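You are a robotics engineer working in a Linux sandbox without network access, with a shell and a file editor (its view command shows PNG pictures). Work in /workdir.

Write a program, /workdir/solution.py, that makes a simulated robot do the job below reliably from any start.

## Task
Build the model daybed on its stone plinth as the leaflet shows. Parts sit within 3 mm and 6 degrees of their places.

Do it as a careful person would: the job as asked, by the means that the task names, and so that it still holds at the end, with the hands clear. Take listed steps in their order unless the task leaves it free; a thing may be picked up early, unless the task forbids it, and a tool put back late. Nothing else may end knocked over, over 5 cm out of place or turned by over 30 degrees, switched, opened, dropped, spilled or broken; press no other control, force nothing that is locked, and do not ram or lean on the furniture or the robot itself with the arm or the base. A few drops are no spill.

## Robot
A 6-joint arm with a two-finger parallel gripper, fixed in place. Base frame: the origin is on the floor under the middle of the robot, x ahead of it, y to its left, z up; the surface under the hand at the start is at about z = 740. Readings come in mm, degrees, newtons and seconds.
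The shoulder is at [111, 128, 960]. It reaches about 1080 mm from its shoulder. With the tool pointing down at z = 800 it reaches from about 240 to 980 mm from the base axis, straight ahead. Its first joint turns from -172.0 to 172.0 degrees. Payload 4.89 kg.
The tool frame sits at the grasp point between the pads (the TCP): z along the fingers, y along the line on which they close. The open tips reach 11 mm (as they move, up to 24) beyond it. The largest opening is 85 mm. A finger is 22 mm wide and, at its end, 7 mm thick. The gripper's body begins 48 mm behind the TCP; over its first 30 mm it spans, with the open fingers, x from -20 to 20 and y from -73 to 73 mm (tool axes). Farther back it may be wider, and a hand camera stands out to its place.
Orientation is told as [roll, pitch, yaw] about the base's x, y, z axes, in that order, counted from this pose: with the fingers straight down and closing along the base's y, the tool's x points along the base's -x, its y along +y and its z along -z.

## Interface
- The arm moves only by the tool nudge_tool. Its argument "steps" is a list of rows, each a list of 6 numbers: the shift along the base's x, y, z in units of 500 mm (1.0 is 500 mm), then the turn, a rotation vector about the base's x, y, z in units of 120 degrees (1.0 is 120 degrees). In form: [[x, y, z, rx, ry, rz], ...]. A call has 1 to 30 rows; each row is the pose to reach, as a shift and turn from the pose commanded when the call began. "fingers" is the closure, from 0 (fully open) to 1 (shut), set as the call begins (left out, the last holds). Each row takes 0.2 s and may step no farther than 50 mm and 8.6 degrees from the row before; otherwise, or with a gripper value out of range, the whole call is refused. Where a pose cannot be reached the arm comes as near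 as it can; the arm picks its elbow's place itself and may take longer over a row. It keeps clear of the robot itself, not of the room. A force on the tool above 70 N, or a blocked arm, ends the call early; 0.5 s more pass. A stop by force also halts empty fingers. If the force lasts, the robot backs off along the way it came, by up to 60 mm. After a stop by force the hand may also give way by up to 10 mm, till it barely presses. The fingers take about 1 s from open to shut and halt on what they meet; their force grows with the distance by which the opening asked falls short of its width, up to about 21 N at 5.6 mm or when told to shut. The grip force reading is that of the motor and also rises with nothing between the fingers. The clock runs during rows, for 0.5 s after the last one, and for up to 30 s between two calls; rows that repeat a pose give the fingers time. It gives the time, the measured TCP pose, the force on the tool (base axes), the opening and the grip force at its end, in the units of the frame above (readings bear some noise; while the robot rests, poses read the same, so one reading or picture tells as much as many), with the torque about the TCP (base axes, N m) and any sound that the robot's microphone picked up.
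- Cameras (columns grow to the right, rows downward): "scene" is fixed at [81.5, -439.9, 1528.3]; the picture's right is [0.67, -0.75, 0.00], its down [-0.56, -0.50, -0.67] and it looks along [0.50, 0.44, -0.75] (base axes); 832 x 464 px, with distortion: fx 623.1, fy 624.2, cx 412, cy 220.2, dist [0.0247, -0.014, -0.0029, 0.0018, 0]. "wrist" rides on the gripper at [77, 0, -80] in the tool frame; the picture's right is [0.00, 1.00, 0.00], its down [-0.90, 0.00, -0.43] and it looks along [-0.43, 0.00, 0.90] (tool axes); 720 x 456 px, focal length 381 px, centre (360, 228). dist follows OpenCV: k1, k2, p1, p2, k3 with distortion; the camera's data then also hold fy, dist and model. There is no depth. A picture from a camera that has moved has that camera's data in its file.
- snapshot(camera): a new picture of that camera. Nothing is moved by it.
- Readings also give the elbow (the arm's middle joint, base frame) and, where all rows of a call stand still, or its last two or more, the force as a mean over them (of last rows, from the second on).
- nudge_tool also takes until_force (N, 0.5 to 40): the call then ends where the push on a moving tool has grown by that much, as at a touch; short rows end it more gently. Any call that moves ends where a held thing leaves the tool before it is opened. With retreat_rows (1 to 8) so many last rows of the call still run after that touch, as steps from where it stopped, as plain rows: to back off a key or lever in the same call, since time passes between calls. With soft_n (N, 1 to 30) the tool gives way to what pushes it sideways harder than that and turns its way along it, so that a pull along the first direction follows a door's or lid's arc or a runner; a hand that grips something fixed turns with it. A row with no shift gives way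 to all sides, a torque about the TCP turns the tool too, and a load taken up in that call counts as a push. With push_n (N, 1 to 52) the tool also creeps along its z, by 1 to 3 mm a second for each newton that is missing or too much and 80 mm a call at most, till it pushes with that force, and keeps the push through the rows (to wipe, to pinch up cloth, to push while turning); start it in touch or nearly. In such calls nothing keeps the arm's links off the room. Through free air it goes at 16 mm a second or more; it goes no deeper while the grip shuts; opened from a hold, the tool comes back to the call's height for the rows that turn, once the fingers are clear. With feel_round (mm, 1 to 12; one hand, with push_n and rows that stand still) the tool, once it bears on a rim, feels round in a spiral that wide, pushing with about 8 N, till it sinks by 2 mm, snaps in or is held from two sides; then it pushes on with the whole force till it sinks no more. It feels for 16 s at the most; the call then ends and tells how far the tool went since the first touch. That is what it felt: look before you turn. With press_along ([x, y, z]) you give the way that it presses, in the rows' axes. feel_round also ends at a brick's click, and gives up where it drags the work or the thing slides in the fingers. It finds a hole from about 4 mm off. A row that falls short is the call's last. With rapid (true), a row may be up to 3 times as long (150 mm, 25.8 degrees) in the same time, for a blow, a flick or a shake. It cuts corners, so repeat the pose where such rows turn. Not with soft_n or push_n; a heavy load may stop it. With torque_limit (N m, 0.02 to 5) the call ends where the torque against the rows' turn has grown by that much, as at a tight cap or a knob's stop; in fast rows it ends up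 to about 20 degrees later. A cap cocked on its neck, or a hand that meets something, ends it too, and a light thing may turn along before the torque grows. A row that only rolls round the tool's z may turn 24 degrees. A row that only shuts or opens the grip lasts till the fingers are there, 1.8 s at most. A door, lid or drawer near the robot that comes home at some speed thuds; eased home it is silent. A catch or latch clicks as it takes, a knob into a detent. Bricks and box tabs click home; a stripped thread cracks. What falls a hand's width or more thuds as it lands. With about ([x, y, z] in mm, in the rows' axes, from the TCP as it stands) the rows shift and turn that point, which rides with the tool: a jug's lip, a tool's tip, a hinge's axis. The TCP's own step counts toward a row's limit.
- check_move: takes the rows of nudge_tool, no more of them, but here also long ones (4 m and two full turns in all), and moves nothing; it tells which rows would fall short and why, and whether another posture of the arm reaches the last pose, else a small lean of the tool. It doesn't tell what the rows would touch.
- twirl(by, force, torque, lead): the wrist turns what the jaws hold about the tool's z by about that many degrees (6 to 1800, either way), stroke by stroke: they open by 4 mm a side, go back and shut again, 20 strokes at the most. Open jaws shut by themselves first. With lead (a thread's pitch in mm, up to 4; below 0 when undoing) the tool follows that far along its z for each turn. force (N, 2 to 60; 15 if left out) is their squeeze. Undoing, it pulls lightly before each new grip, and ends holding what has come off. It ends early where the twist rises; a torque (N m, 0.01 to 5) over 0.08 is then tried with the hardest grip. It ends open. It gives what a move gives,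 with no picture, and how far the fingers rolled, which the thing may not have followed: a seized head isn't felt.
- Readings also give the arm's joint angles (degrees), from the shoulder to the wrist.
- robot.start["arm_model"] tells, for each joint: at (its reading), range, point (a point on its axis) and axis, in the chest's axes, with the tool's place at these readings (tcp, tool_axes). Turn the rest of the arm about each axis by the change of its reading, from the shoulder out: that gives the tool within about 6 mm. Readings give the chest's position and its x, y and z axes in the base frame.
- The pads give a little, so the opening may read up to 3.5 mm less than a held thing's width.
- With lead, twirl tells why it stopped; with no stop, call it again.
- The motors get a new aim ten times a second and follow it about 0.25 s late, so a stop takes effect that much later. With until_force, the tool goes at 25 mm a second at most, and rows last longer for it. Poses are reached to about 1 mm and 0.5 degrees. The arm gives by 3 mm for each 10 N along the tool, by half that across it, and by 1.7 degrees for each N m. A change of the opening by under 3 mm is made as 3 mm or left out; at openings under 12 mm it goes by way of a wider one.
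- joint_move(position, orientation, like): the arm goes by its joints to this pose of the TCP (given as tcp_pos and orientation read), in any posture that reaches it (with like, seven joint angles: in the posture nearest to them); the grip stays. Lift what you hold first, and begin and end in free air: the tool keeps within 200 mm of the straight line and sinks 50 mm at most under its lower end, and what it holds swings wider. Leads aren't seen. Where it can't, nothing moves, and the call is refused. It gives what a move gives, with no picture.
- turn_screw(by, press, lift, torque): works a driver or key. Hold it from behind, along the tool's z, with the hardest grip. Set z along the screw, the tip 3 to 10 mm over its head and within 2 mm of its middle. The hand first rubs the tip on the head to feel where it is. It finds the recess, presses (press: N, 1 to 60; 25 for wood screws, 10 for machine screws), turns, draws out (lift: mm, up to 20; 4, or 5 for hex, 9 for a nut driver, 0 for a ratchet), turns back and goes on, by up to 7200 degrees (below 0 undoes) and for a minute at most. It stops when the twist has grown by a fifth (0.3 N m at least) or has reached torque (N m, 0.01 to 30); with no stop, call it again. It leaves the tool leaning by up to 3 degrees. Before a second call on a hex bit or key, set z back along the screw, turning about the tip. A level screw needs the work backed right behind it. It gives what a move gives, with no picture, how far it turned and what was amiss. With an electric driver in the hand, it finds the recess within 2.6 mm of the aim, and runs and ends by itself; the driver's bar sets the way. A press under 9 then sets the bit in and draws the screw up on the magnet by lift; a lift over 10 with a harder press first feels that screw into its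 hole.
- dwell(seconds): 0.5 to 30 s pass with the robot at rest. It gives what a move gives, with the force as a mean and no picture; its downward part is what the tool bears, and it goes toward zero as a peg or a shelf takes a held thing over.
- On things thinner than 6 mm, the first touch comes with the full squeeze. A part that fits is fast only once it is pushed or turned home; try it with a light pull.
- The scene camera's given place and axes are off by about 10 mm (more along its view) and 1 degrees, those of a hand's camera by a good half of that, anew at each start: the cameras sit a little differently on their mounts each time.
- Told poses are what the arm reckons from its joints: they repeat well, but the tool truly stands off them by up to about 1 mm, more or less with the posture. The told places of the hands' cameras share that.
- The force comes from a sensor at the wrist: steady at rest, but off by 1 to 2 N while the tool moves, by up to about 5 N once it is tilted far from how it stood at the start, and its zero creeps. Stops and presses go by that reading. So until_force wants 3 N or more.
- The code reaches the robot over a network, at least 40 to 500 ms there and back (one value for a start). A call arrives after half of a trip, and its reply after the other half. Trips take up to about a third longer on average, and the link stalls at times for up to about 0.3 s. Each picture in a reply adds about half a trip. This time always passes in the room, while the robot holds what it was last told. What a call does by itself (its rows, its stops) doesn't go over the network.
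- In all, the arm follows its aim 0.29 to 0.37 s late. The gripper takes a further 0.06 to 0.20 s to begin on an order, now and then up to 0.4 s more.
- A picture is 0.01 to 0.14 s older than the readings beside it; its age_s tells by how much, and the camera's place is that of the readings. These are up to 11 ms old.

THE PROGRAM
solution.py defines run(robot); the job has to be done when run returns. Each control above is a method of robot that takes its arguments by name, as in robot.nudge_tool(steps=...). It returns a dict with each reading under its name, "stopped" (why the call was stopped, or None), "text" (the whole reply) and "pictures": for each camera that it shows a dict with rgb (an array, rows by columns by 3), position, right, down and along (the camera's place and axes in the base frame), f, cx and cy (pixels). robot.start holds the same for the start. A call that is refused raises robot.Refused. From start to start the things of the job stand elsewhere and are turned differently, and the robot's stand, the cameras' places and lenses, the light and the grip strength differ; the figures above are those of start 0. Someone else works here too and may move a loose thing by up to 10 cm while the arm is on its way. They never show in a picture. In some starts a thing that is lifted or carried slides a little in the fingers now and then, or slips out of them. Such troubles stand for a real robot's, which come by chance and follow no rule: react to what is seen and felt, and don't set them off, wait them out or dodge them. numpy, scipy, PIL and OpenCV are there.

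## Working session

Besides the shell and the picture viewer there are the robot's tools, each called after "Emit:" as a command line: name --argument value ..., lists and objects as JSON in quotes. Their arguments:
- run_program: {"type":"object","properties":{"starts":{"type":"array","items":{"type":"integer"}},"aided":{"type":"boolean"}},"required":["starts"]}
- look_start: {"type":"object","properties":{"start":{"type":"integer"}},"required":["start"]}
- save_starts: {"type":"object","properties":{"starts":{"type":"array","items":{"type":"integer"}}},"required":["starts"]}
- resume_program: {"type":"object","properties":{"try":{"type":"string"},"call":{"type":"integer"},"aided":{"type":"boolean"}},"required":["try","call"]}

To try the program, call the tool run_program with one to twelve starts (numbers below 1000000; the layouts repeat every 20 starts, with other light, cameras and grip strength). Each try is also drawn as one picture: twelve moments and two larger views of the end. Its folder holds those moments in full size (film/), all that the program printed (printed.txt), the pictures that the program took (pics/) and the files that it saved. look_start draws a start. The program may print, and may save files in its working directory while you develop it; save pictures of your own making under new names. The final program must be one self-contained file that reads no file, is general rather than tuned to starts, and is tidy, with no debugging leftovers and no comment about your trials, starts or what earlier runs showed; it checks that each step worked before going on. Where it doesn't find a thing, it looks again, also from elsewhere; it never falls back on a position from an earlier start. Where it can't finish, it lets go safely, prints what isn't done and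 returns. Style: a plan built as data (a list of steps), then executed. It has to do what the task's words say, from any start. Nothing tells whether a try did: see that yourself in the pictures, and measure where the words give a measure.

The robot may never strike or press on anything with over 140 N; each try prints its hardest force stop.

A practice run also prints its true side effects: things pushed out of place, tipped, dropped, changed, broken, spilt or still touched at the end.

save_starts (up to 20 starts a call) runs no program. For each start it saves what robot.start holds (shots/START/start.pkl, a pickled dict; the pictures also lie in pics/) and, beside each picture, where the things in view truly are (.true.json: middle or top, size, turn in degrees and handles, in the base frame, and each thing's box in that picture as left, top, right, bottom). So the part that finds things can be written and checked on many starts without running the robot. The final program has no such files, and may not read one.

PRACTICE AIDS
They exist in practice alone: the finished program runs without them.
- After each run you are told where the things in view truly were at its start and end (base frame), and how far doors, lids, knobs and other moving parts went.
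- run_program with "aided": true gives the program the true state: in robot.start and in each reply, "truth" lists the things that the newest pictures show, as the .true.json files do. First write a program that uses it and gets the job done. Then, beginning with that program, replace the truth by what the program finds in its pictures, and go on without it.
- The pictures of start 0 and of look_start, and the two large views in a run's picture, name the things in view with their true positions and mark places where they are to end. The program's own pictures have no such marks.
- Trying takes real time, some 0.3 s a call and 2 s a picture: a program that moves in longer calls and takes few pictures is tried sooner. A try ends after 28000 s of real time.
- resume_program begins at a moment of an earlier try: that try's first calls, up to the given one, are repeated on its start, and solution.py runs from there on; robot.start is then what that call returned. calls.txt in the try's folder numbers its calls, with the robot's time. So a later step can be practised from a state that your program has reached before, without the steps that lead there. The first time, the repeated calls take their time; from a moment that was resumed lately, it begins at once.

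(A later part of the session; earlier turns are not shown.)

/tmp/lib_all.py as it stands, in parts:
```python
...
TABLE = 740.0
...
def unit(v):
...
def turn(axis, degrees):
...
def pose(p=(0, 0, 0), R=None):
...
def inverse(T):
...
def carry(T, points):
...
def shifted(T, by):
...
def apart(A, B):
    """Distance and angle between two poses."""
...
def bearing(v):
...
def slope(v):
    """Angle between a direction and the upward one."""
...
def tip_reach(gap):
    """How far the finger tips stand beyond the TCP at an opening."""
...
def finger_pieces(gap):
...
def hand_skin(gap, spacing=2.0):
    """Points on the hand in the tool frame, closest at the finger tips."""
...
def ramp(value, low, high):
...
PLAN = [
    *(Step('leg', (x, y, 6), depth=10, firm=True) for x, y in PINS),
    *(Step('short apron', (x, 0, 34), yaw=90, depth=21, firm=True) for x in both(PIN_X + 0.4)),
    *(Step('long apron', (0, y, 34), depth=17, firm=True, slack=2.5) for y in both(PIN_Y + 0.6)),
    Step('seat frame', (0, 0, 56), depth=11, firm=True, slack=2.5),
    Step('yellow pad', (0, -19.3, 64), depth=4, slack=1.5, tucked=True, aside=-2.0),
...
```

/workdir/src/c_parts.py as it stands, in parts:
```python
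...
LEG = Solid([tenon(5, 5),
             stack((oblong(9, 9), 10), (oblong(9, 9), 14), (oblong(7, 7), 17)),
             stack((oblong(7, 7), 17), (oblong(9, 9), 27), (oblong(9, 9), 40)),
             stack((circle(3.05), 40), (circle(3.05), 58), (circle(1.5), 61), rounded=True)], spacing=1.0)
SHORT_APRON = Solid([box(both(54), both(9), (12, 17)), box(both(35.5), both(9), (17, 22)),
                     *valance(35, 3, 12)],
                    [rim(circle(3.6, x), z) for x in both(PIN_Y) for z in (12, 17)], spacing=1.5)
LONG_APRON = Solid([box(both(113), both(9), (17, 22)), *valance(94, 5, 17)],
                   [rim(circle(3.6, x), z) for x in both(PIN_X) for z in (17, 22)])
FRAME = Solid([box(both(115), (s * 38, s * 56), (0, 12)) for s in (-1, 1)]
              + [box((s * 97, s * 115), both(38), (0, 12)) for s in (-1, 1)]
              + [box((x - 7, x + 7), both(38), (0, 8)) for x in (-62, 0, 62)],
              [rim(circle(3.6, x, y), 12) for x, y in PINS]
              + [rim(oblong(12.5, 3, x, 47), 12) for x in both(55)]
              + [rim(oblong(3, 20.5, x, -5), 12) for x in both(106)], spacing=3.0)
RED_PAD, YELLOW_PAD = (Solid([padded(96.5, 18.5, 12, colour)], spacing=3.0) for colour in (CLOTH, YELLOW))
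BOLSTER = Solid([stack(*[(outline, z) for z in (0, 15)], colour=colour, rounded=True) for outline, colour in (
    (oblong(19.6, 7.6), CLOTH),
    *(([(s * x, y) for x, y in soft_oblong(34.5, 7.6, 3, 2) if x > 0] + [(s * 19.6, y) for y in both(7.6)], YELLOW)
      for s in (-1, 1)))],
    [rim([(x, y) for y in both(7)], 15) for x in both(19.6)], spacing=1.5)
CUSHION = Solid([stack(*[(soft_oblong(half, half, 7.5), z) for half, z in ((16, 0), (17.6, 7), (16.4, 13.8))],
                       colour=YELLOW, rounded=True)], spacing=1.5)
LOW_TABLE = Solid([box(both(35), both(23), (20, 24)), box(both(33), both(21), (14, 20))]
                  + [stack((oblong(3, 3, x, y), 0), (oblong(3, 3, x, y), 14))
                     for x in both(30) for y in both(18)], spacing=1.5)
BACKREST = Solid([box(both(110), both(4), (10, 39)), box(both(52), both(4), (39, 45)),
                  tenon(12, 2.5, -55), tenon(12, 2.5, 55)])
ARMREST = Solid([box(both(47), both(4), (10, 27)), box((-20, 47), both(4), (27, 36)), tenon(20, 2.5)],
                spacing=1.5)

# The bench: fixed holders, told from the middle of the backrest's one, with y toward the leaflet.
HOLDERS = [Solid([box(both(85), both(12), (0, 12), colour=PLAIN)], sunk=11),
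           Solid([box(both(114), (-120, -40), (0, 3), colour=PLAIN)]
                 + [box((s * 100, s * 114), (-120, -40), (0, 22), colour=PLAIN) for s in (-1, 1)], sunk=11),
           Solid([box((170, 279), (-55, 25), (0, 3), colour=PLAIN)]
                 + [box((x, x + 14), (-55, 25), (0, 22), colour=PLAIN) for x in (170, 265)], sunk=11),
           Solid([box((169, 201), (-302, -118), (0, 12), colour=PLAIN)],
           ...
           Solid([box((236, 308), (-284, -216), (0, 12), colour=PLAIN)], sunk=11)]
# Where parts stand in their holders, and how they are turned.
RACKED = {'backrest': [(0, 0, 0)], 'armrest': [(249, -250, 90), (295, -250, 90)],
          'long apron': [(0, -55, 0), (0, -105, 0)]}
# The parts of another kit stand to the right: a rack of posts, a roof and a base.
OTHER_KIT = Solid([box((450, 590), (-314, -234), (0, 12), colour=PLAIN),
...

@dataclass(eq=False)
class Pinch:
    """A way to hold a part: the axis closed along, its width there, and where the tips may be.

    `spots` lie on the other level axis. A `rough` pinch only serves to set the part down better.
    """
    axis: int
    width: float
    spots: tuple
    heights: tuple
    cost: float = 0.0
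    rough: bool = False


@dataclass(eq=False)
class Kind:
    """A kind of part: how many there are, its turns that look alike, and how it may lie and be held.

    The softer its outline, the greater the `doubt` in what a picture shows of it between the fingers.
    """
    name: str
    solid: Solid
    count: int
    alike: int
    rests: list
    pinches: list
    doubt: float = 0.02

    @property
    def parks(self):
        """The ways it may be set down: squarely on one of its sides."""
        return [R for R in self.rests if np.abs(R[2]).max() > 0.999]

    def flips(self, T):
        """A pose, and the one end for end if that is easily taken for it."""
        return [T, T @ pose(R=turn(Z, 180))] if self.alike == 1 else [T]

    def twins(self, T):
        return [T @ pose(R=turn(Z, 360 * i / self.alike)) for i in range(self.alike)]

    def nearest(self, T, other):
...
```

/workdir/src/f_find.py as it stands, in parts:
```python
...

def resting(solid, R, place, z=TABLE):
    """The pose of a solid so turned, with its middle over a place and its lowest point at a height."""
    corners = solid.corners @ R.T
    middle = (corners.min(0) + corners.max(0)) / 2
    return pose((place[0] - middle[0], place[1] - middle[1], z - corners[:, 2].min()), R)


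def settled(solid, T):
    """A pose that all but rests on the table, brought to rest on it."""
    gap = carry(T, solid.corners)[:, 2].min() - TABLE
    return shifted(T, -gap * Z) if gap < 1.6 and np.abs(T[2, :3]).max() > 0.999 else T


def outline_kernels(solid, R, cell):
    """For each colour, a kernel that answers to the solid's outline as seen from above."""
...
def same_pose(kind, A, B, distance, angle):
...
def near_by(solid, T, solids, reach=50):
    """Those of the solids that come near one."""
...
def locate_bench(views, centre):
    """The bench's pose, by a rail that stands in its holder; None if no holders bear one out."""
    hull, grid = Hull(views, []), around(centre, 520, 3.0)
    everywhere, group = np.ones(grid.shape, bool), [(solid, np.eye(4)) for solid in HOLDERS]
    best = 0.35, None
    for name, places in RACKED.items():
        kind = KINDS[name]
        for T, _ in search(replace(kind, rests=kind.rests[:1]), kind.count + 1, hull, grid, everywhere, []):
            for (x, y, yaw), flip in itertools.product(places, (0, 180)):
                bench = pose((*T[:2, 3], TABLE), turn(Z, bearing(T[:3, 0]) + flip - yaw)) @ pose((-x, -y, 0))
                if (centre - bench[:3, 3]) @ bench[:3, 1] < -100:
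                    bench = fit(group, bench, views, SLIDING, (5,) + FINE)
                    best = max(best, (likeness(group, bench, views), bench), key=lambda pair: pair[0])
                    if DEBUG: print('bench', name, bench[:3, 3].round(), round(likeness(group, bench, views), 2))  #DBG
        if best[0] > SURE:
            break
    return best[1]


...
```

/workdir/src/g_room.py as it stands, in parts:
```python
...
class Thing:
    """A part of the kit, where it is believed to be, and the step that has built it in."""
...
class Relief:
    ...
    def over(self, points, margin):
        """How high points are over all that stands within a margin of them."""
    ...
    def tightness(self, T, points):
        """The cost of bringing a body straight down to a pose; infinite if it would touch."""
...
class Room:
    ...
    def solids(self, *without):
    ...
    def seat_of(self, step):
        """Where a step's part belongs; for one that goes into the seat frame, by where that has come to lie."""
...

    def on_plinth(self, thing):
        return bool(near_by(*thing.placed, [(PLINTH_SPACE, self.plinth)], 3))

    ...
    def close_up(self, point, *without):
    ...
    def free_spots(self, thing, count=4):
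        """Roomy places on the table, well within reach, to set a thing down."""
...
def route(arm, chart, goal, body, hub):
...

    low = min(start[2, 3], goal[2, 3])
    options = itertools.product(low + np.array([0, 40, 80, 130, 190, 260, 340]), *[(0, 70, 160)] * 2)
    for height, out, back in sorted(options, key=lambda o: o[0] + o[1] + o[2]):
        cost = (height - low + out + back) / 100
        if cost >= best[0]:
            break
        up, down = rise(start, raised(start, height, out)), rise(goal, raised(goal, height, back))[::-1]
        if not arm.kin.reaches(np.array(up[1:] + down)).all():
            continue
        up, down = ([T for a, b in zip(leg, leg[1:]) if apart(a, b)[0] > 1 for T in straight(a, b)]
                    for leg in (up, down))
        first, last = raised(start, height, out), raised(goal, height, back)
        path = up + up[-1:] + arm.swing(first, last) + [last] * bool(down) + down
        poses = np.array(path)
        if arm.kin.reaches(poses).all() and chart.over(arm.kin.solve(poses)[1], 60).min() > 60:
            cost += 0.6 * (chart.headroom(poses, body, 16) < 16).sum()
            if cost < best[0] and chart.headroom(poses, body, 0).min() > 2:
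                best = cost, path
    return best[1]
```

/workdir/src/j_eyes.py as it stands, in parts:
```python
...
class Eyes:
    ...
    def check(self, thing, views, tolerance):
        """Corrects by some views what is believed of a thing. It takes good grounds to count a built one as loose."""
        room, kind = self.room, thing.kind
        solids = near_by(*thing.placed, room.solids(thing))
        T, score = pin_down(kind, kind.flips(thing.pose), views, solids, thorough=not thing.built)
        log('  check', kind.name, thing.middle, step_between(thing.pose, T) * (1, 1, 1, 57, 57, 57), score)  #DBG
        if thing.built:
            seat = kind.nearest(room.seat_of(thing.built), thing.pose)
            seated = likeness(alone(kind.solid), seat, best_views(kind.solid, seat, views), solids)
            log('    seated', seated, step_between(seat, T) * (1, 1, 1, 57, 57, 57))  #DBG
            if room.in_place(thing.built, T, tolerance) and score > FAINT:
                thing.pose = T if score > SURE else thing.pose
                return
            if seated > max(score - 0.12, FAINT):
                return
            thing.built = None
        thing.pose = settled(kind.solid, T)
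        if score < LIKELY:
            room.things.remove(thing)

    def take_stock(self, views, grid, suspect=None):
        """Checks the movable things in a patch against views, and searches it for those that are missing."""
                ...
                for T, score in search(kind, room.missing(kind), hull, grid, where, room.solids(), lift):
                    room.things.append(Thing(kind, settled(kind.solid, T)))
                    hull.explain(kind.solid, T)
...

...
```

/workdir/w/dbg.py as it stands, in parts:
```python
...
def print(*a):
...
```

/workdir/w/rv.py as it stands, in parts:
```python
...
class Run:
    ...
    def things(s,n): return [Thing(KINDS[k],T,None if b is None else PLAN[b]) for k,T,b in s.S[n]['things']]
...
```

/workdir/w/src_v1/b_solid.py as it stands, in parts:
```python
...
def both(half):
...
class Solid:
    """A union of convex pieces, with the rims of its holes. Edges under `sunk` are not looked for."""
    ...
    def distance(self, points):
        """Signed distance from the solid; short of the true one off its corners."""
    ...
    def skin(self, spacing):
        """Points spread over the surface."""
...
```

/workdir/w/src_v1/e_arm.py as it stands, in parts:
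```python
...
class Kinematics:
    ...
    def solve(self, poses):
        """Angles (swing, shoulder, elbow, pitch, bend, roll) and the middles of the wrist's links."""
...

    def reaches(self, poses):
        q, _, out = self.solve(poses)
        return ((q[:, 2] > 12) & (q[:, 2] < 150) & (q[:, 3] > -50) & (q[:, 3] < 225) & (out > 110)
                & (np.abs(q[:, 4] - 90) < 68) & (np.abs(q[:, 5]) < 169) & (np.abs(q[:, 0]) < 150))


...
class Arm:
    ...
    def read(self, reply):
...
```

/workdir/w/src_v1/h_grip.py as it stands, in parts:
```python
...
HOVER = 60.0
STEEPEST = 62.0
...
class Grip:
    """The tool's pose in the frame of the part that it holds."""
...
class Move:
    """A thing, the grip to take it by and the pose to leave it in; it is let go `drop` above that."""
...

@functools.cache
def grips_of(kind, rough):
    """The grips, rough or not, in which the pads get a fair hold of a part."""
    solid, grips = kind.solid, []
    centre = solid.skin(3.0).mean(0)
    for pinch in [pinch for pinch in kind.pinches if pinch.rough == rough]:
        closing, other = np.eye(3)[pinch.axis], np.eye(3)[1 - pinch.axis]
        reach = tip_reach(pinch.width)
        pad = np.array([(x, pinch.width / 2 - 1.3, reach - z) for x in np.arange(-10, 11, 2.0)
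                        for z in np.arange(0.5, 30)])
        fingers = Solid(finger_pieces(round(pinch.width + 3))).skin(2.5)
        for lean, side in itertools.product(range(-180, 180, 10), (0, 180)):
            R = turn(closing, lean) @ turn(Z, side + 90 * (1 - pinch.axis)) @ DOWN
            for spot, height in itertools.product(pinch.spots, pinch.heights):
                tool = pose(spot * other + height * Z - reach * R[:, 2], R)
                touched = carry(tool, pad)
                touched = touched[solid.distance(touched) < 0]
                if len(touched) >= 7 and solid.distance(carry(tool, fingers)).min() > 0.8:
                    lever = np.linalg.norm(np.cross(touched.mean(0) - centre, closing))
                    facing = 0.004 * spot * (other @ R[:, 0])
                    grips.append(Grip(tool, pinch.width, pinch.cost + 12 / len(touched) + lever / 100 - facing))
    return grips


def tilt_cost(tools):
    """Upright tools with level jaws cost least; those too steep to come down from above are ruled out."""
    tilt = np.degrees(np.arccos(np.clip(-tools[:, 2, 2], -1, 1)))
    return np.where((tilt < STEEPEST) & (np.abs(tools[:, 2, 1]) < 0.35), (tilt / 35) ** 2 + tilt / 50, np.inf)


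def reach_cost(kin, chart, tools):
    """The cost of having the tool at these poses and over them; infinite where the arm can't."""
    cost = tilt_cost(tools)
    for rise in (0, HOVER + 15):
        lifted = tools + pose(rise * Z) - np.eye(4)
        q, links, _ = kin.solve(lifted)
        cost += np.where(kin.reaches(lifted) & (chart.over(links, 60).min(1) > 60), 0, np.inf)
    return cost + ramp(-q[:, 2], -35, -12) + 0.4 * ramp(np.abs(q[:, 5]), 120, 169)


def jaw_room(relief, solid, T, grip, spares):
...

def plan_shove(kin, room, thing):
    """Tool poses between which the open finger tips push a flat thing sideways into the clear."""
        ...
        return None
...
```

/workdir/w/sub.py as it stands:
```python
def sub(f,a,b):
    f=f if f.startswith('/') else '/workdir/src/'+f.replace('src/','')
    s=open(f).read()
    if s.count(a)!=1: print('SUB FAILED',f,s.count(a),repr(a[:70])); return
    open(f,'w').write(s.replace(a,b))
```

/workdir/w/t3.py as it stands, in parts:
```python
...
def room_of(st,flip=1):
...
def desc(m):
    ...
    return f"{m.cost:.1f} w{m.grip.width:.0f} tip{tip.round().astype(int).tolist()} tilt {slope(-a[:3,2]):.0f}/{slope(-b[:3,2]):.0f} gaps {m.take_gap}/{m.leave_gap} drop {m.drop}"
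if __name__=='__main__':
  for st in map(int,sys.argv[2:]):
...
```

View /workdir/w/a.png

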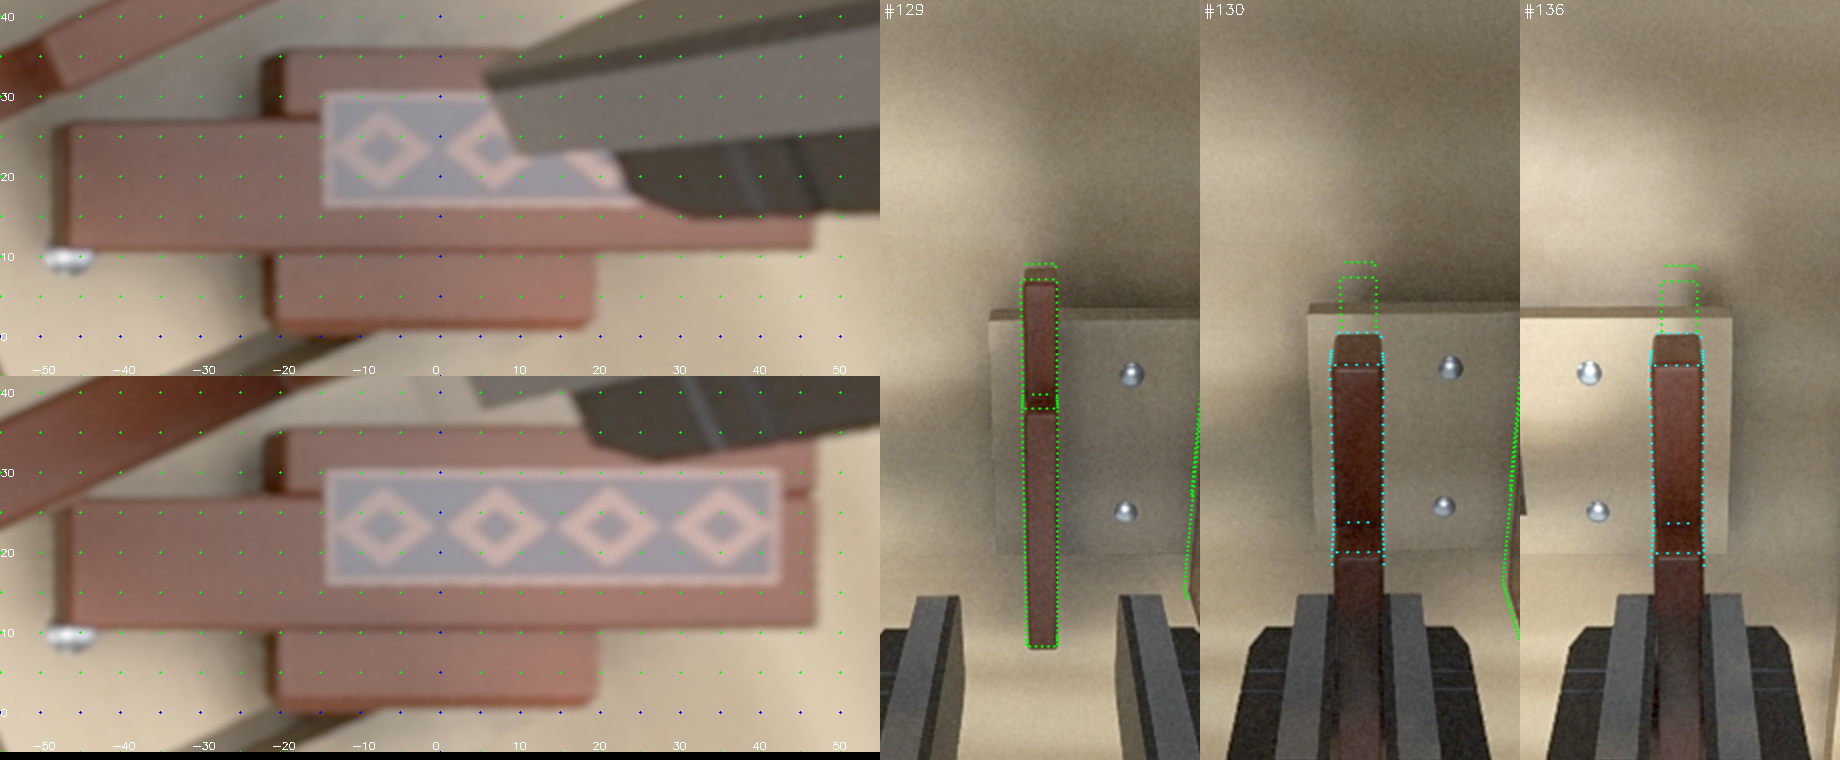

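```bash
cd /workdir && cp -r src w/src_v2 && head -5 runs/013_start16/calls.txt | cut -c1-200 && cat > /tmp/e1.py <<'E'
exec(open('/workdir/w/sub.py').read())
f='c_parts.py'
sub(f,"""# Where parts stand in their holders, and how they are turned.
RACKED = {'backrest': [(0, 0, 0)], 'armrest': [(249, -250, 90), (295, -250, 90)],
          'long apron': [(0, -55, 0), (0, -105, 0)]}
""","""# How parts stand in their holders, and the racks' outer top edges, with x pointing away from the rack.
RACKED = {'backrest': [pose((0, 0, 2))], 'armrest': [pose((x, -250, 2), turn(Z, 90)) for x in (249, 295)],
          'long apron': [pose((0, y, 5)) for y in (-55, -105)]}
LEDGES = [pose((x, y, 22), turn(Z, yaw))
          for x, y, yaw in ((-114, -80, 180), (114, -80, 0), (170, -15, 180), (279, -15, 0))]
""")
s=open('/workdir/src/'+f).read()
s=s[:s.index('@dataclass(eq=False)\nclass Pinch')]+'''@dataclass(eq=False)
class Pinch:
    """A way to hold a part: the axis closed along, where the faces lie on it, and where the tips may
    be on the other two. A `rough` pinch only serves to set the part down better."""
    axis: int
    faces: tuple
    spots: tuple
    heights: tuple
    cost: float = 0.0
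    rough: bool = False


@dataclass(eq=False)
class Kind:
    """A kind of part: how many there are, its turns that look alike, and how it may lie and be held.

    The softer its outline, the greater the `doubt` in what a picture shows of it between the fingers;
    a `rail` shows only its edge there. What is too long to be stood up in one go has `perches`: poses
    on the bench from which it tips, once let go, into one in which it can be taken properly.
    """
    name: str
    solid: Solid
    count: int
    alike: int
    rests: list
    pinches: list
    doubt: float = 0.02
    rail: bool = False
    perches: tuple = ()

    def flips(self, T):
        """A pose, and the one end for end if that is easily taken for it."""
        return [T, T @ pose(R=turn(Z, 180))] if self.alike == 1 else [T]

    def twins(self, T):
        return [T @ pose(R=turn(Z, 360 * i / self.alike)) for i in range(self.alike)]

    def nearest(self, T, other):
        """That twin of a pose which is turned most like another pose."""
        return min(self.twins(T), key=lambda twin: apart(twin, other)[1])


def rolled(*angles, about=X):
    return [turn(about, angle) for angle in angles]


def mirrored(*values):
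    return sorted({s * value for value in values for s in (-1, 1)})


def propped(height, *places):
    """Poses of a rail that lies aslant on a ledge, its foot outward; it touches at this height and place."""
    flat = np.array([-Y, Z, -X]).T
    return [ledge @ pose(R=turn(Y, 30)) @ pose(4 * Z, flat @ turn(Z, face)) @ pose((-x, 0, -height))
            for ledge in LEDGES for face in (0, 180) for x in places]


def teetering(*angles):
    """Poses of a long apron that lies across its rack on one edge of its top."""
    top = LONG_APRON.pieces[0].corners
    return [pose((0, y, 22 - (top @ R[2]).min()), turn(Z, yaw) @ R) @ pose(-19.5 * Z)
            @ pose(19.5 * Z) for R in rolled(*mirrored(*angles)) for yaw in (0, 180) for y in (-70, -90)]


PAD_PINCHES = [Pinch(1, both(18.5), mirrored(30), (2, 5.5, 7.5)),
               Pinch(1, both(18.5), mirrored(0, 50, 70), (5.5, 7.5), 1)]
KINDS = {kind.name: kind for kind in (
    Kind('seat frame', FRAME, 1, 1, rolled(0),
         [Pinch(0, both(7), mirrored(0), (1.8, 3.5)), Pinch(0, both(7), mirrored(15), (1.8, 3.5), 1)]),
    Kind('red pad', RED_PAD, 1, 2, rolled(0), PAD_PINCHES, doubt=0.6),
    Kind('yellow pad', YELLOW_PAD, 1, 2, rolled(0), PAD_PINCHES, doubt=0.6),
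    Kind('long apron', LONG_APRON, 2, 2, rolled(0, 71, 180),
         [Pinch(1, both(9), mirrored(40), (11, 15)), Pinch(1, both(9), mirrored(0, 20, 60, 75), (11, 15), 1),
          Pinch(2, (0, 22), mirrored(19, 56), range(-4, 5, 2), 1, rough=True)],
         perches=teetering(50, 60, 118)),
    Kind('backrest', BACKREST, 1, 2, rolled(0, 90, 40),
         [Pinch(1, both(4), mirrored(45), (24, 29)), Pinch(1, both(4), mirrored(0, 60), (24, 29), 1),
          Pinch(2, (10, 45), mirrored(0, 25), mirrored(1, 2.5), rough=True),
          Pinch(2, (10, 39), mirrored(82, 100), mirrored(1, 2.5), 1, rough=True)],
         rail=True, perches=propped(30, -20, 20)),
    Kind('low table', LOW_TABLE, 1, 2, rolled(0, 90, 180),
         [Pinch(1, both(23), mirrored(0, 15), (12, 16)), Pinch(0, both(35), mirrored(0, 10), (12, 16), 0.2)]),
    Kind('short apron', SHORT_APRON, 2, 2, rolled(0, 63, 90, 180),
         [Pinch(1, both(9), mirrored(0, 10, 22), (9, 12, 15)),
          Pinch(0, both(35.25), range(-14, 15, 2), range(-6, 34, 2), 1, rough=True)]),
    Kind('armrest', ARMREST, 2, 1, rolled(0, 90, -90, 40, -40),
         [Pinch(1, both(4), (0, 10, 20, 33), (16, 24, 28, 30)), Pinch(1, both(4), (-35, -20), (16, 20), 0.5),
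          Pinch(2, (10, 36), (33, 37), mirrored(1, 2.5), rough=True),
          Pinch(2, (10, 27), (-33, -37), mirrored(1, 2.5), 0.5, rough=True),
          Pinch(0, (-20, 47), range(-8, 9, 2), range(30, 45, 2), 1, rough=True)],
         rail=True, perches=propped(27, -23)),
    Kind('bolster', BOLSTER, 2, 2, rolled(0),
         [Pinch(1, both(8), mirrored(0, 12, 24), (3, 6)), Pinch(0, both(35), mirrored(0), (3, 6), 0.5)],
         doubt=np.inf),
    Kind('cushion', CUSHION, 2, 4, rolled(0),
         [Pinch(axis, both(17.85), mirrored(0, 5), (3, 5)) for axis in (0, 1)], doubt=np.inf),
    Kind('leg', LEG, 4, 4, rolled(0, 55, 90, about=Y),
         [Pinch(axis, both(9), mirrored(0, 4, 8), (19, 24, 29, 33)) for axis in (0, 1)]))}


'''
s=s.replace('''    top = LONG_APRON.pieces[0].corners
    return [pose((0, y, 22 - (top @ R[2]).min()), turn(Z, yaw) @ R) @ pose(-19.5 * Z)
            @ pose(19.5 * Z) for R in rolled(*mirrored(*angles)) for yaw in (0, 180) for y in (-70, -90)]
''','''    top = Solid(LONG_APRON.pieces[:1])
    return [resting(top, turn(Z, yaw) @ R, (0, y), 22)
            for R in rolled(*mirrored(*angles)) for yaw in (0, 180) for y in (-70, -90)]
''')
open('/workdir/src/'+f,'w').write(s)
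r='''def resting(solid, R, place, z=TABLE):
    """The pose of a solid so turned, with its middle over a place and its lowest point at a height."""
    corners = solid.corners @ R.T
    middle = (corners.min(0) + corners.max(0)) / 2
    return pose((place[0] - middle[0], place[1] - middle[1], z - corners[:, 2].min()), R)


'''
sub('f_find.py',r,'')
s=open('/workdir/src/b_solid.py').read().rstrip('\n')+'\n\n\n'+r
open('/workdir/src/b_solid.py','w').write(s)
sub('f_find.py','''def settled(solid, T):
    """A pose that all but rests on the table, brought to rest on it."""
    gap = carry(T, solid.corners)[:, 2].min() - TABLE
    return shifted(T, -gap * Z) if gap < 1.6 and np.abs(T[2, :3]).max() > 0.999 else T


''','')
sub('f_find.py','''            for (x, y, yaw), flip in itertools.product(places, (0, 180)):
                bench = pose((*T[:2, 3], TABLE), turn(Z, bearing(T[:3, 0]) + flip - yaw)) @ pose((-x, -y, 0))
''','''            for place, flip in itertools.product(places, (0, 180)):
                bench = pose((*T[:2, 3], TABLE + place[2, 3]), turn(Z, bearing(T[:3, 0]) + flip)) @ inverse(place)
''')
sub('g_room.py','''    def on_plinth(self, thing):''','''    def settled(self, kind, T):
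        """A pose that all but stands in a holder or rests on the table, brought to that height."""
        for place in RACKED.get(kind.name, ()):
            if same_pose(kind, T, self.bench @ place, 6, 3):
                return pose((*T[:2, 3], TABLE + place[2, 3]), turn(Z, bearing(T[:3, 0])))
        gap = carry(T, kind.solid.corners)[:, 2].min() - TABLE
        return shifted(T, -gap * Z) if gap < 1.6 and np.abs(T[2, :3]).max() > 0.999 else T

    def on_plinth(self, thing):''')
sub('j_eyes.py','thing.pose = settled(kind.solid, T)','thing.pose = room.settled(kind, T)')
sub('j_eyes.py','Thing(kind, settled(kind.solid, T))','Thing(kind, room.settled(kind, T))')

# reach margins
sub('e_arm.py','''    def reaches(self, poses):
        q, _, out = self.solve(poses)
        return ((q[:, 2] > 12) & (q[:, 2] < 150) & (q[:, 3] > -50) & (q[:, 3] < 225) & (out > 110)
                & (np.abs(q[:, 4] - 90) < 68) & (np.abs(q[:, 5]) < 169) & (np.abs(q[:, 0]) < 150))
''','''    def reaches(self, poses, chart, spare=1.0):
        """Can the arm take these poses with its wrist clear of the room? A goal wants some room to spare."""
        q, links, out = self.solve(poses)
        return ((q[:, 2] > 5 + 12 * spare) & (q[:, 2] < 156 - 6 * spare) & (out > 100 + 10 * spare)
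                & (np.abs(q[:, 3] - 88) < 143 - 5 * spare) & (np.abs(q[:, 4] - 90) < 72 - 4 * spare)
                & (np.abs(q[:, 5]) < 173 - 4 * spare) & (np.abs(q[:, 0]) < 150)
                & (chart.over(links, 60).min(1) > 68 + 10 * spare))
''')
sub('g_room.py','''        if not arm.kin.reaches(np.array(up[1:] + down)).all():''','''        if not arm.kin.reaches(np.array(up[1:] + down), chart, 0).all():''')
sub('g_room.py','''        if arm.kin.reaches(poses).all() and chart.over(arm.kin.solve(poses)[1], 60).min() > 60:''','''        if arm.kin.reaches(poses, chart, 0).all():''')

s=open('/workdir/src/h_grip.py').read()
a=s.index('@functools.cache\ndef grips_of'); b=s.index('def plan_shove')
s=s[:a]+'''@functools.cache
def grips_of(kind, rough):
    """The grips, rough or not, in which the pads get a fair hold of a part."""
    solid, grips = kind.solid, []
    centre = solid.skin(3.0).mean(0)
    for pinch in [pinch for pinch in kind.pinches if pinch.rough == rough]:
        closing, (other, up) = np.eye(3)[pinch.axis], np.delete(np.eye(3), pinch.axis, axis=0)
        width = np.ptp(pinch.faces)
        pads = np.array([(x, y, tip_reach(width) - z) for y in both(width / 2 - 1.3)
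                         for x in np.arange(-10, 11, 2.0) for z in np.arange(0.5, 30)])
        fingers = Solid(finger_pieces(round(width + 3))).skin(2.5)
        for lean, side in itertools.product(range(-180, 180, 10), (0, 180)):
            R = turn(closing, lean) @ np.array([np.cross(up, closing), closing, -up]).T @ turn(Z, side)
            for spot, height in itertools.product(pinch.spots, pinch.heights):
                tool = pose(np.mean(pinch.faces) * closing + spot * other + height * up - tip_reach(width) * R[:, 2], R)
                touching = solid.distance(carry(tool, pads)) < 0
                area = touching.reshape(2, -1).sum(1).min()
                if area >= 7 and solid.distance(carry(tool, fingers)).min() > 0.8:
                    lever = np.linalg.norm(np.cross(carry(tool, pads[touching]).mean(0) - centre, closing))
                    facing = 0.004 * spot * (other @ R[:, 0])
                    grips.append(Grip(tool, width, pinch.cost + 12 / area + lever / 100 - facing))
    return grips


def way_out(tool):
    """The way nearest to straight up in which the open jaws can leave a part; also for a stack of poses."""
    closing = tool[..., :3, 1]
    return unit(Z - closing * closing[..., 2:])


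def reach_cost(kin, chart, tools, fine=False):
    """The cost of having the tool at these poses and over them; infinite where the arm can't.

    Upright tools with level jaws cost least. For `fine` work the camera has to look down from above.
    """
    tilt = np.degrees(np.arccos(np.clip(-tools[:, 2, 2], -1, 1)))
    allowed = (tilt < 36) & (tools[:, 2, 0] > -0.35) if fine else tilt < STEEPEST
    for rise in (0, HOVER + 15):
        lifted = tools.copy()
        lifted[:, :3, 3] += rise * way_out(tools)
        allowed &= kin.reaches(lifted, chart)
    q = kin.solve(lifted)[0]
    cost = ((tilt / 35) ** 2 + tilt / 50 + np.abs(tools[:, 2, 1])
            + ramp(-q[:, 2], -35, -12) + 0.4 * ramp(np.abs(q[:, 5]), 120, 169))
    return np.where(allowed, cost, np.inf)


def jaw_room(relief, solid, T, grip, spares):
    """The cheapest opening at which the hand can come down on a part or leave it: (cost, opening)."""
    tool = T @ grip.tool
    way = way_out(tool)
    passed = [shifted(tool, rise * way) for rise in ((0,) if way[2] > 0.995 else (0, 12, 30, HOVER))]
    shut = relief.tightness(tool, hand_skin(round(grip.width)))
    best = np.inf, None
    for spare, cost in spares:
        gap = min(round(grip.width + spare), 85)
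        if shut + cost < best[0]:
            cost += max(shut, *(relief.tightness(P, hand_skin(gap)) for P in passed))
            hand = carry(grip.tool, hand_skin(gap, 4.0))
            hand = hand[np.linalg.norm(hand - solid.middle, axis=1) < solid.radius + 45]
            if cost < best[0] and all(solid.distance(hand + rise * way @ T[:3, :3]).min() > 0.8
                                      for rise in (0, 6, 14, 26, 40)):
                best = cost, gap
    return best


TAKING, LEAVING = ((18, 0), (12, 0.15), (7, 0.5)), ((12, 0), (6, 0.2))


def plan_move(kin, room, thing, goals, drops=(0,), without=(), limit=np.inf, rough=False):
    """The best way to bring a thing to one of some poses, or None. Things in `without` count as gone."""
    solid, grips = thing.kind.solid, grips_of(thing.kind, False) + (grips_of(thing.kind, True) if rough else [])
    tools, chart = np.array([grip.tool for grip in grips]), room.chart(thing, *without)
    costs = reach_cost(kin, chart, thing.pose @ tools) + [grip.cost for grip in grips]
    usable = np.flatnonzero(np.isfinite(costs))
    if not len(usable) or not len(goals):
        return None
    costs = costs[usable, None] + np.array([reach_cost(kin, chart, goal @ tools[usable], not rough)
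                                            for goal in goals]).T

    @functools.cache
    def relief(x, y):
        return room.close_up(np.array([x, y]), thing, *without)

    @functools.cache
    def taking(grip):
        return jaw_room(relief(*thing.middle[:2]), solid, thing.pose, grip, TAKING)

    best = None
    for index in np.argsort(costs, axis=None):
        row, column = np.unravel_index(index, costs.shape)
        grip, goal = grips[usable[row]], goals[column]
        if costs[row, column] >= limit:
            break
        take_cost, take_gap = taking(grip)
        for drop in drops:
            cost = costs[row, column] + take_cost + 0.4 * drop
            if cost < limit:
                there = relief(*np.round(carry(goal, solid.middle)[:2], -1))
                leave_cost, leave_gap = jaw_room(there, solid, shifted(goal, drop * Z), grip, LEAVING)
                if cost + leave_cost < limit:
                    limit = cost + leave_cost
                    best = Move(limit, thing, grip, goal, take_gap, leave_gap, drop)
    return best


def plan_parking(kin, room, thing, without=()):
    """A way to put a thing on a free perch or spot, as near upright as can be managed."""
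    kind, spots = thing.kind, room.free_spots(thing)
    others = [solid for solid in room.solids(thing, *without) if solid[0] not in HOLDERS]
    choices = [[T for T in (room.bench @ perch for perch in kind.perches) if not near_by(kind.solid, T, others, 10)]]
    choices += [[resting(kind.solid, turn(Z, yaw) @ R, spot) for spot in spots for yaw in range(0, 360, 30)]
                for R in kind.rests[bool(kind.perches):] if np.abs(R[2]).max() > 0.999]
    moves = (plan_move(kin, room, thing, goals, without=without, rough=True) for goals in choices)
    return next(filter(None, moves), None)


'''+s[b:]
open('/workdir/src/h_grip.py','w').write(s)
E
python3 /tmp/e1.py; cat > w/t11.py <<'E'
exec(open('/workdir/w/t3.py').read().split("if __name__")[0])
rng=np.random.default_rng(1)
for name in ('backrest','armrest','long apron'):
    t0=time.time(); k=KINDS[name]; print(name,len(grips_of(k,False)),len(grips_of(k,True)),round(time.time()-t0,1))
for st in map(int,sys.argv[1:]):
    print('==',st)
    for name,rolls in (('long apron',(71,180)),('backrest',(90,)),('armrest',(90,-90))):
        room,kin=room_of(st); k=KINDS[name]; step=[s for s in PLAN if s.name==name][-1]
        if room.plinth[:3,1]@room.bench[:3,1]<0: room.plinth=room.plinth@pose(R=turn(Z,180))
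        later=[s.kind for s in PLAN[PLAN.index(step)+1:]]
        room.things=[t for t in room.things if t.kind in later and t.kind is not k]+[Thing(s.kind,room.plinth@s.seat,s) for s in PLAN[:PLAN.index(step)]]
        for roll in rolls:
            th=Thing(k,room.bench@RACKED[name][0]); spot=room.free_spots(th)[0]
            th.pose=resting(k.solid,turn(Z,rng.uniform(0,360))@turn(X,roll),spot); room.things.append(th)
            t0=time.time(); m=plan_parking(kin,room,th)
            out=f'{name} {roll}: '
            if m:
                L=inverse(room.bench)@m.goal; out+=desc(m)+f' at {L[:3,3].round()} slope {slope(L[:3,2]):.0f}'
                if k.rail:
                    e=min(LEDGES,key=lambda e:np.linalg.norm((e-L)[:2,3])); th.pose=room.bench@e@pose(R=turn(Y,20))@inverse(e)@L
                    th.pose=shifted(th.pose,(TABLE-carry(th.pose,k.solid.corners)[:,2].min())*th.pose[:3,2]/th.pose[2,2])
                    m2=plan_move(kin,room,th,k.twins(room.seat_of(step)),step.drops); out+=' -> '+(desc(m2) if m2 else 'NONE')
            print(' ',out,'%.1fs'%(time.time()-t0)); room.things.remove(th)
E
python3 w/t11.py 0 7 16
```

```text
1 2.4 s nudge_tool
2 2.7 s snapshot
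3 4.7 s nudge_tool
4 5.0 s snapshot
5 9.4 s nudge_tool
backrest 720 1408 3.1
armrest 1440 1496 3.9
long apron 772 788 2.6
== 0
  long apron 71:  0.6s
  long apron 180:  0.4s
  backrest 90: 2.2 w35 tip[0, -2, 28] tilt 0/30 gaps 53/47 drop 0 at [307. -35.  10.] slope 60 -> 3.1 w8 tip[45, 0, 24] tilt 40/0 gaps 26/20 drop 0.0 1.2s
  armrest 90: 2.4 w26 tip[33, -2, 23] tilt 0/30 gaps 44/38 drop 0 at [304. -38.  12.] slope 60 -> 6.5 w8 tip[33, 0, 30] tilt 40/0 gaps 26/20 drop 5.5 0.8s
  armrest -90: 2.4 w26 tip[33, 2, 23] tilt 0/30 gaps 44/38 drop 0 at [304.   8.  12.] slope 60 -> 6.4 w8 tip[33, 0, 30] tilt 40/0 gaps 26/20 drop 5.5 0.5s
== 7
  long apron 71:  0.4s
  long apron 180:  0.3s
  backrest 90: 2.8 w35 tip[25, -1, 28] tilt 10/31 gaps 53/47 drop 0 at [307. -35.  10.] slope 60 -> 3.1 w8 tip[45, 0, 24] tilt 40/0 gaps 26/20 drop 0.0 0.6s
  armrest 90: 2.5 w26 tip[33, -2, 23] tilt 0/30 gaps 44/38 drop 0 at [-139.  -57.   12.] slope 60 -> 6.4 w8 tip[33, 0, 30] tilt 40/0 gaps 26/20 drop 5.5 0.7s
  armrest -90: 2.6 w26 tip[33, 1, 23] tilt 10/31 gaps 44/38 drop 0 at [145. -38.  12.] slope 60 -> 6.7 w8 tip[33, 0, 30] tilt 40/0 gaps 26/20 drop 5.5 0.7s
== 16
  long apron 71:  0.4s
  long apron 180: 10.2 w18 tip[40, 0, 11] tilt 60/60 gaps 36/30 drop 0 at [ 359. -441.   22.] slope 180 0.4s
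  backrest 90: 2.0 w35 tip[0, -2, 28] tilt 0/30 gaps 53/47 drop 0 at [307.   5.  10.] slope 60 -> 3.5 w8 tip[-45, 0, 29] tilt 40/0 gaps 26/20 drop 0.0 0.4s
  armrest 90: 2.2 w26 tip[33, -2, 23] tilt 0/30 gaps 44/38 drop 0 at [304. -38.  12.] slope 60 -> NONE 0.3s
  armrest -90: 2.2 w26 tip[33, 2, 23] tilt 0/30 gaps 44/38 drop 0 at [145. -38.  12.] slope 60 -> 6.6 w8 tip[33, 0, 30] tilt 40/0 gaps 26/20 drop 5.5 0.3s
```

```bash
cd /workdir && cat > /tmp/e2.py <<'E'
exec(open('/workdir/w/sub.py').read())
f='c_parts.py'
sub(f,'''    be on the other two. A `rough` pinch only serves to set the part down better."""''','''    be on the other two. These axes may be turned about x by a `roll`. A `rough` pinch only serves to
    set the part down better."""''')
sub(f,'''    rough: bool = False


@dataclass(eq=False)
class Kind''','''    rough: bool = False
    roll: float = 0.0


@dataclass(eq=False)
class Kind''')
sub(f,'''          Pinch(2, (0, 22), mirrored(19, 56), range(-4, 5, 2), 1, rough=True)],
         perches=teetering(50, 60, 118)),''','''          Pinch(1, both(9), mirrored(0, 40, 75), (20,), 1, rough=True),
          *(Pinch(2, (-0.4, 23.2), mirrored(19, 56), (-1.2 * s,), 1, rough=True, roll=19 * s) for s in (-1, 1))],
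         perches=teetering(50, 121)),''')
sub(f,'''    a `rail` shows only its edge there. What is too long to be stood up in one go has `perches`: poses
    on the bench from which it tips, once let go, into one in which it can be taken properly.''','''    a `rail` shows only its edge there. What can't be stood up in one go has `perches`: pairs of poses on
    the bench. Let go in the first, it tips into the second, in which it can be taken properly.''')
sub(f,'''    """Poses of a rail that lies aslant on a ledge, its foot outward; it touches at this height and place."""
    flat = np.array([-Y, Z, -X]).T
    return [ledge @ pose(R=turn(Y, 30)) @ pose(4 * Z, flat @ turn(Z, face)) @ pose((-x, 0, -height))
            for ledge in LEDGES for face in (0, 180) for x in places]''','''    """Perches of a rail that lies aslant on a ledge, its foot outward; it touches at this height and place."""
    flat = np.array([-Y, Z, -X]).T
    return [[ledge @ pose(R=turn(Y, angle)) @ pose(4 * Z, flat @ turn(Z, face)) @ pose((-x, 0, -z))
             for angle, z in ((30, height), (50, 30.5))] for ledge in LEDGES for face in (0, 180) for x in places]''')
sub(f,'''    """Poses of a long apron that lies across its rack on one edge of its top."""
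    top = Solid(LONG_APRON.pieces[:1])
    return [resting(top, turn(Z, yaw) @ R, (0, y), 22)
            for R in rolled(*mirrored(*angles)) for yaw in (0, 180) for y in (-70, -90)]''','''    """Perches of a long apron that lies across its rack on one edge of its top."""
    top = Solid(LONG_APRON.pieces[:1])
    return [[resting(top, turn(Z, yaw) @ R, (0, -80), 22) for R in rolled(angle, 0)]
            for angle in mirrored(*angles) for yaw in (0, 180)]''')
f='h_grip.py'
sub(f,'''        closing, (other, up) = np.eye(3)[pinch.axis], np.delete(np.eye(3), pinch.axis, axis=0)
''','''        axes = turn(X, pinch.roll).T
        closing, (other, up) = axes[pinch.axis], np.delete(axes, pinch.axis, axis=0)
''')
sub(f,'''    choices = [[T for T in (room.bench @ perch for perch in kind.perches) if not near_by(kind.solid, T, others, 10)]]
''','''    upright = [resting(kind.solid, turn(Z, yaw), spot) for spot in spots[:1] for yaw in (0, 120, 240)]
    choices = [[T for T, rest in (room.bench @ np.array(perch) for perch in kind.perches)
                if not near_by(kind.solid, T, others, 10)
                and plan_move(kin, room, Thing(kind, rest), upright, without=[thing, *without], limit=5)]]
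''')
E
python3 /tmp/e2.py; python3 w/t11.py 0 7 16
```

```text
backrest 720 1408 3.1
armrest 1440 1496 4.5
long apron 772 600 3.1
== 0
  long apron 71: 2.9 w24 tip[19, -5, 10] tilt 0/21 gaps 42/36 drop 0 at [  0. -95.  18.] slope 50 1.8s
  long apron 180: 1.4 w18 tip[0, 0, 20] tilt 0/0 gaps 36/30 drop 0 at [ 367. -445.   22.] slope 180 1.1s
  backrest 90: 2.2 w35 tip[0, -2, 28] tilt 0/30 gaps 53/47 drop 0 at [307. -35.  10.] slope 60 -> 3.1 w8 tip[45, 0, 24] tilt 40/0 gaps 26/20 drop 0.0 1.6s
  armrest 90: 2.4 w26 tip[33, -2, 23] tilt 0/30 gaps 44/38 drop 0 at [304. -38.  12.] slope 60 -> 6.5 w8 tip[33, 0, 30] tilt 40/0 gaps 26/20 drop 5.5 1.8s
  armrest -90: 2.4 w26 tip[33, 2, 23] tilt 0/30 gaps 44/38 drop 0 at [304.   8.  12.] slope 60 -> 6.4 w8 tip[33, 0, 30] tilt 40/0 gaps 26/20 drop 5.5 1.4s
== 7
  long apron 71: 2.9 w24 tip[19, -5, 10] tilt 0/21 gaps 42/36 drop 0 at [ -0. -95.  18.] slope 50 2.2s
  long apron 180: 7.0 w18 tip[40, 0, 20] tilt 0/59 gaps 36/24 drop 0 at [  0. -97.  41.] slope 121 1.6s
  backrest 90: 2.8 w35 tip[25, -1, 28] tilt 10/31 gaps 53/47 drop 0 at [307. -35.  10.] slope 60 -> 3.1 w8 tip[45, 0, 24] tilt 40/0 gaps 26/20 drop 0.0 1.1s
  armrest 90: 2.5 w26 tip[33, -2, 23] tilt 0/30 gaps 44/38 drop 0 at [-139.  -57.   12.] slope 60 -> 6.4 w8 tip[33, 0, 30] tilt 40/0 gaps 26/20 drop 5.5 1.6s
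  armrest -90: 2.6 w26 tip[33, 1, 23] tilt 10/31 gaps 44/38 drop 0 at [145. -38.  12.] slope 60 -> 6.7 w8 tip[33, 0, 30] tilt 40/0 gaps 26/20 drop 5.5 1.9s
== 16
  long apron 71: 2.9 w24 tip[-19, -5, 10] tilt 0/21 gaps 42/36 drop 0 at [  0. -65.  18.] slope 50 0.7s
  long apron 180: 1.4 w18 tip[0, 0, 20] tilt 0/0 gaps 36/30 drop 0 at [ -89. -449.   22.] slope 180 0.7s
  backrest 90: 2.0 w35 tip[0, -2, 28] tilt 0/30 gaps 53/47 drop 0 at [307.   5.  10.] slope 60 -> 3.5 w8 tip[-45, 0, 29] tilt 40/0 gaps 26/20 drop 0.0 1.0s
  armrest 90: 2.2 w26 tip[33, -2, 23] tilt 0/30 gaps 44/38 drop 0 at [304. -38.  12.] slope 60 -> NONE 1.4s
  armrest -90: 2.2 w26 tip[33, 2, 23] tilt 0/30 gaps 44/38 drop 0 at [145. -38.  12.] slope 60 -> 6.6 w8 tip[33, 0, 30] tilt 40/0 gaps 26/20 drop 5.5 1.5s
```

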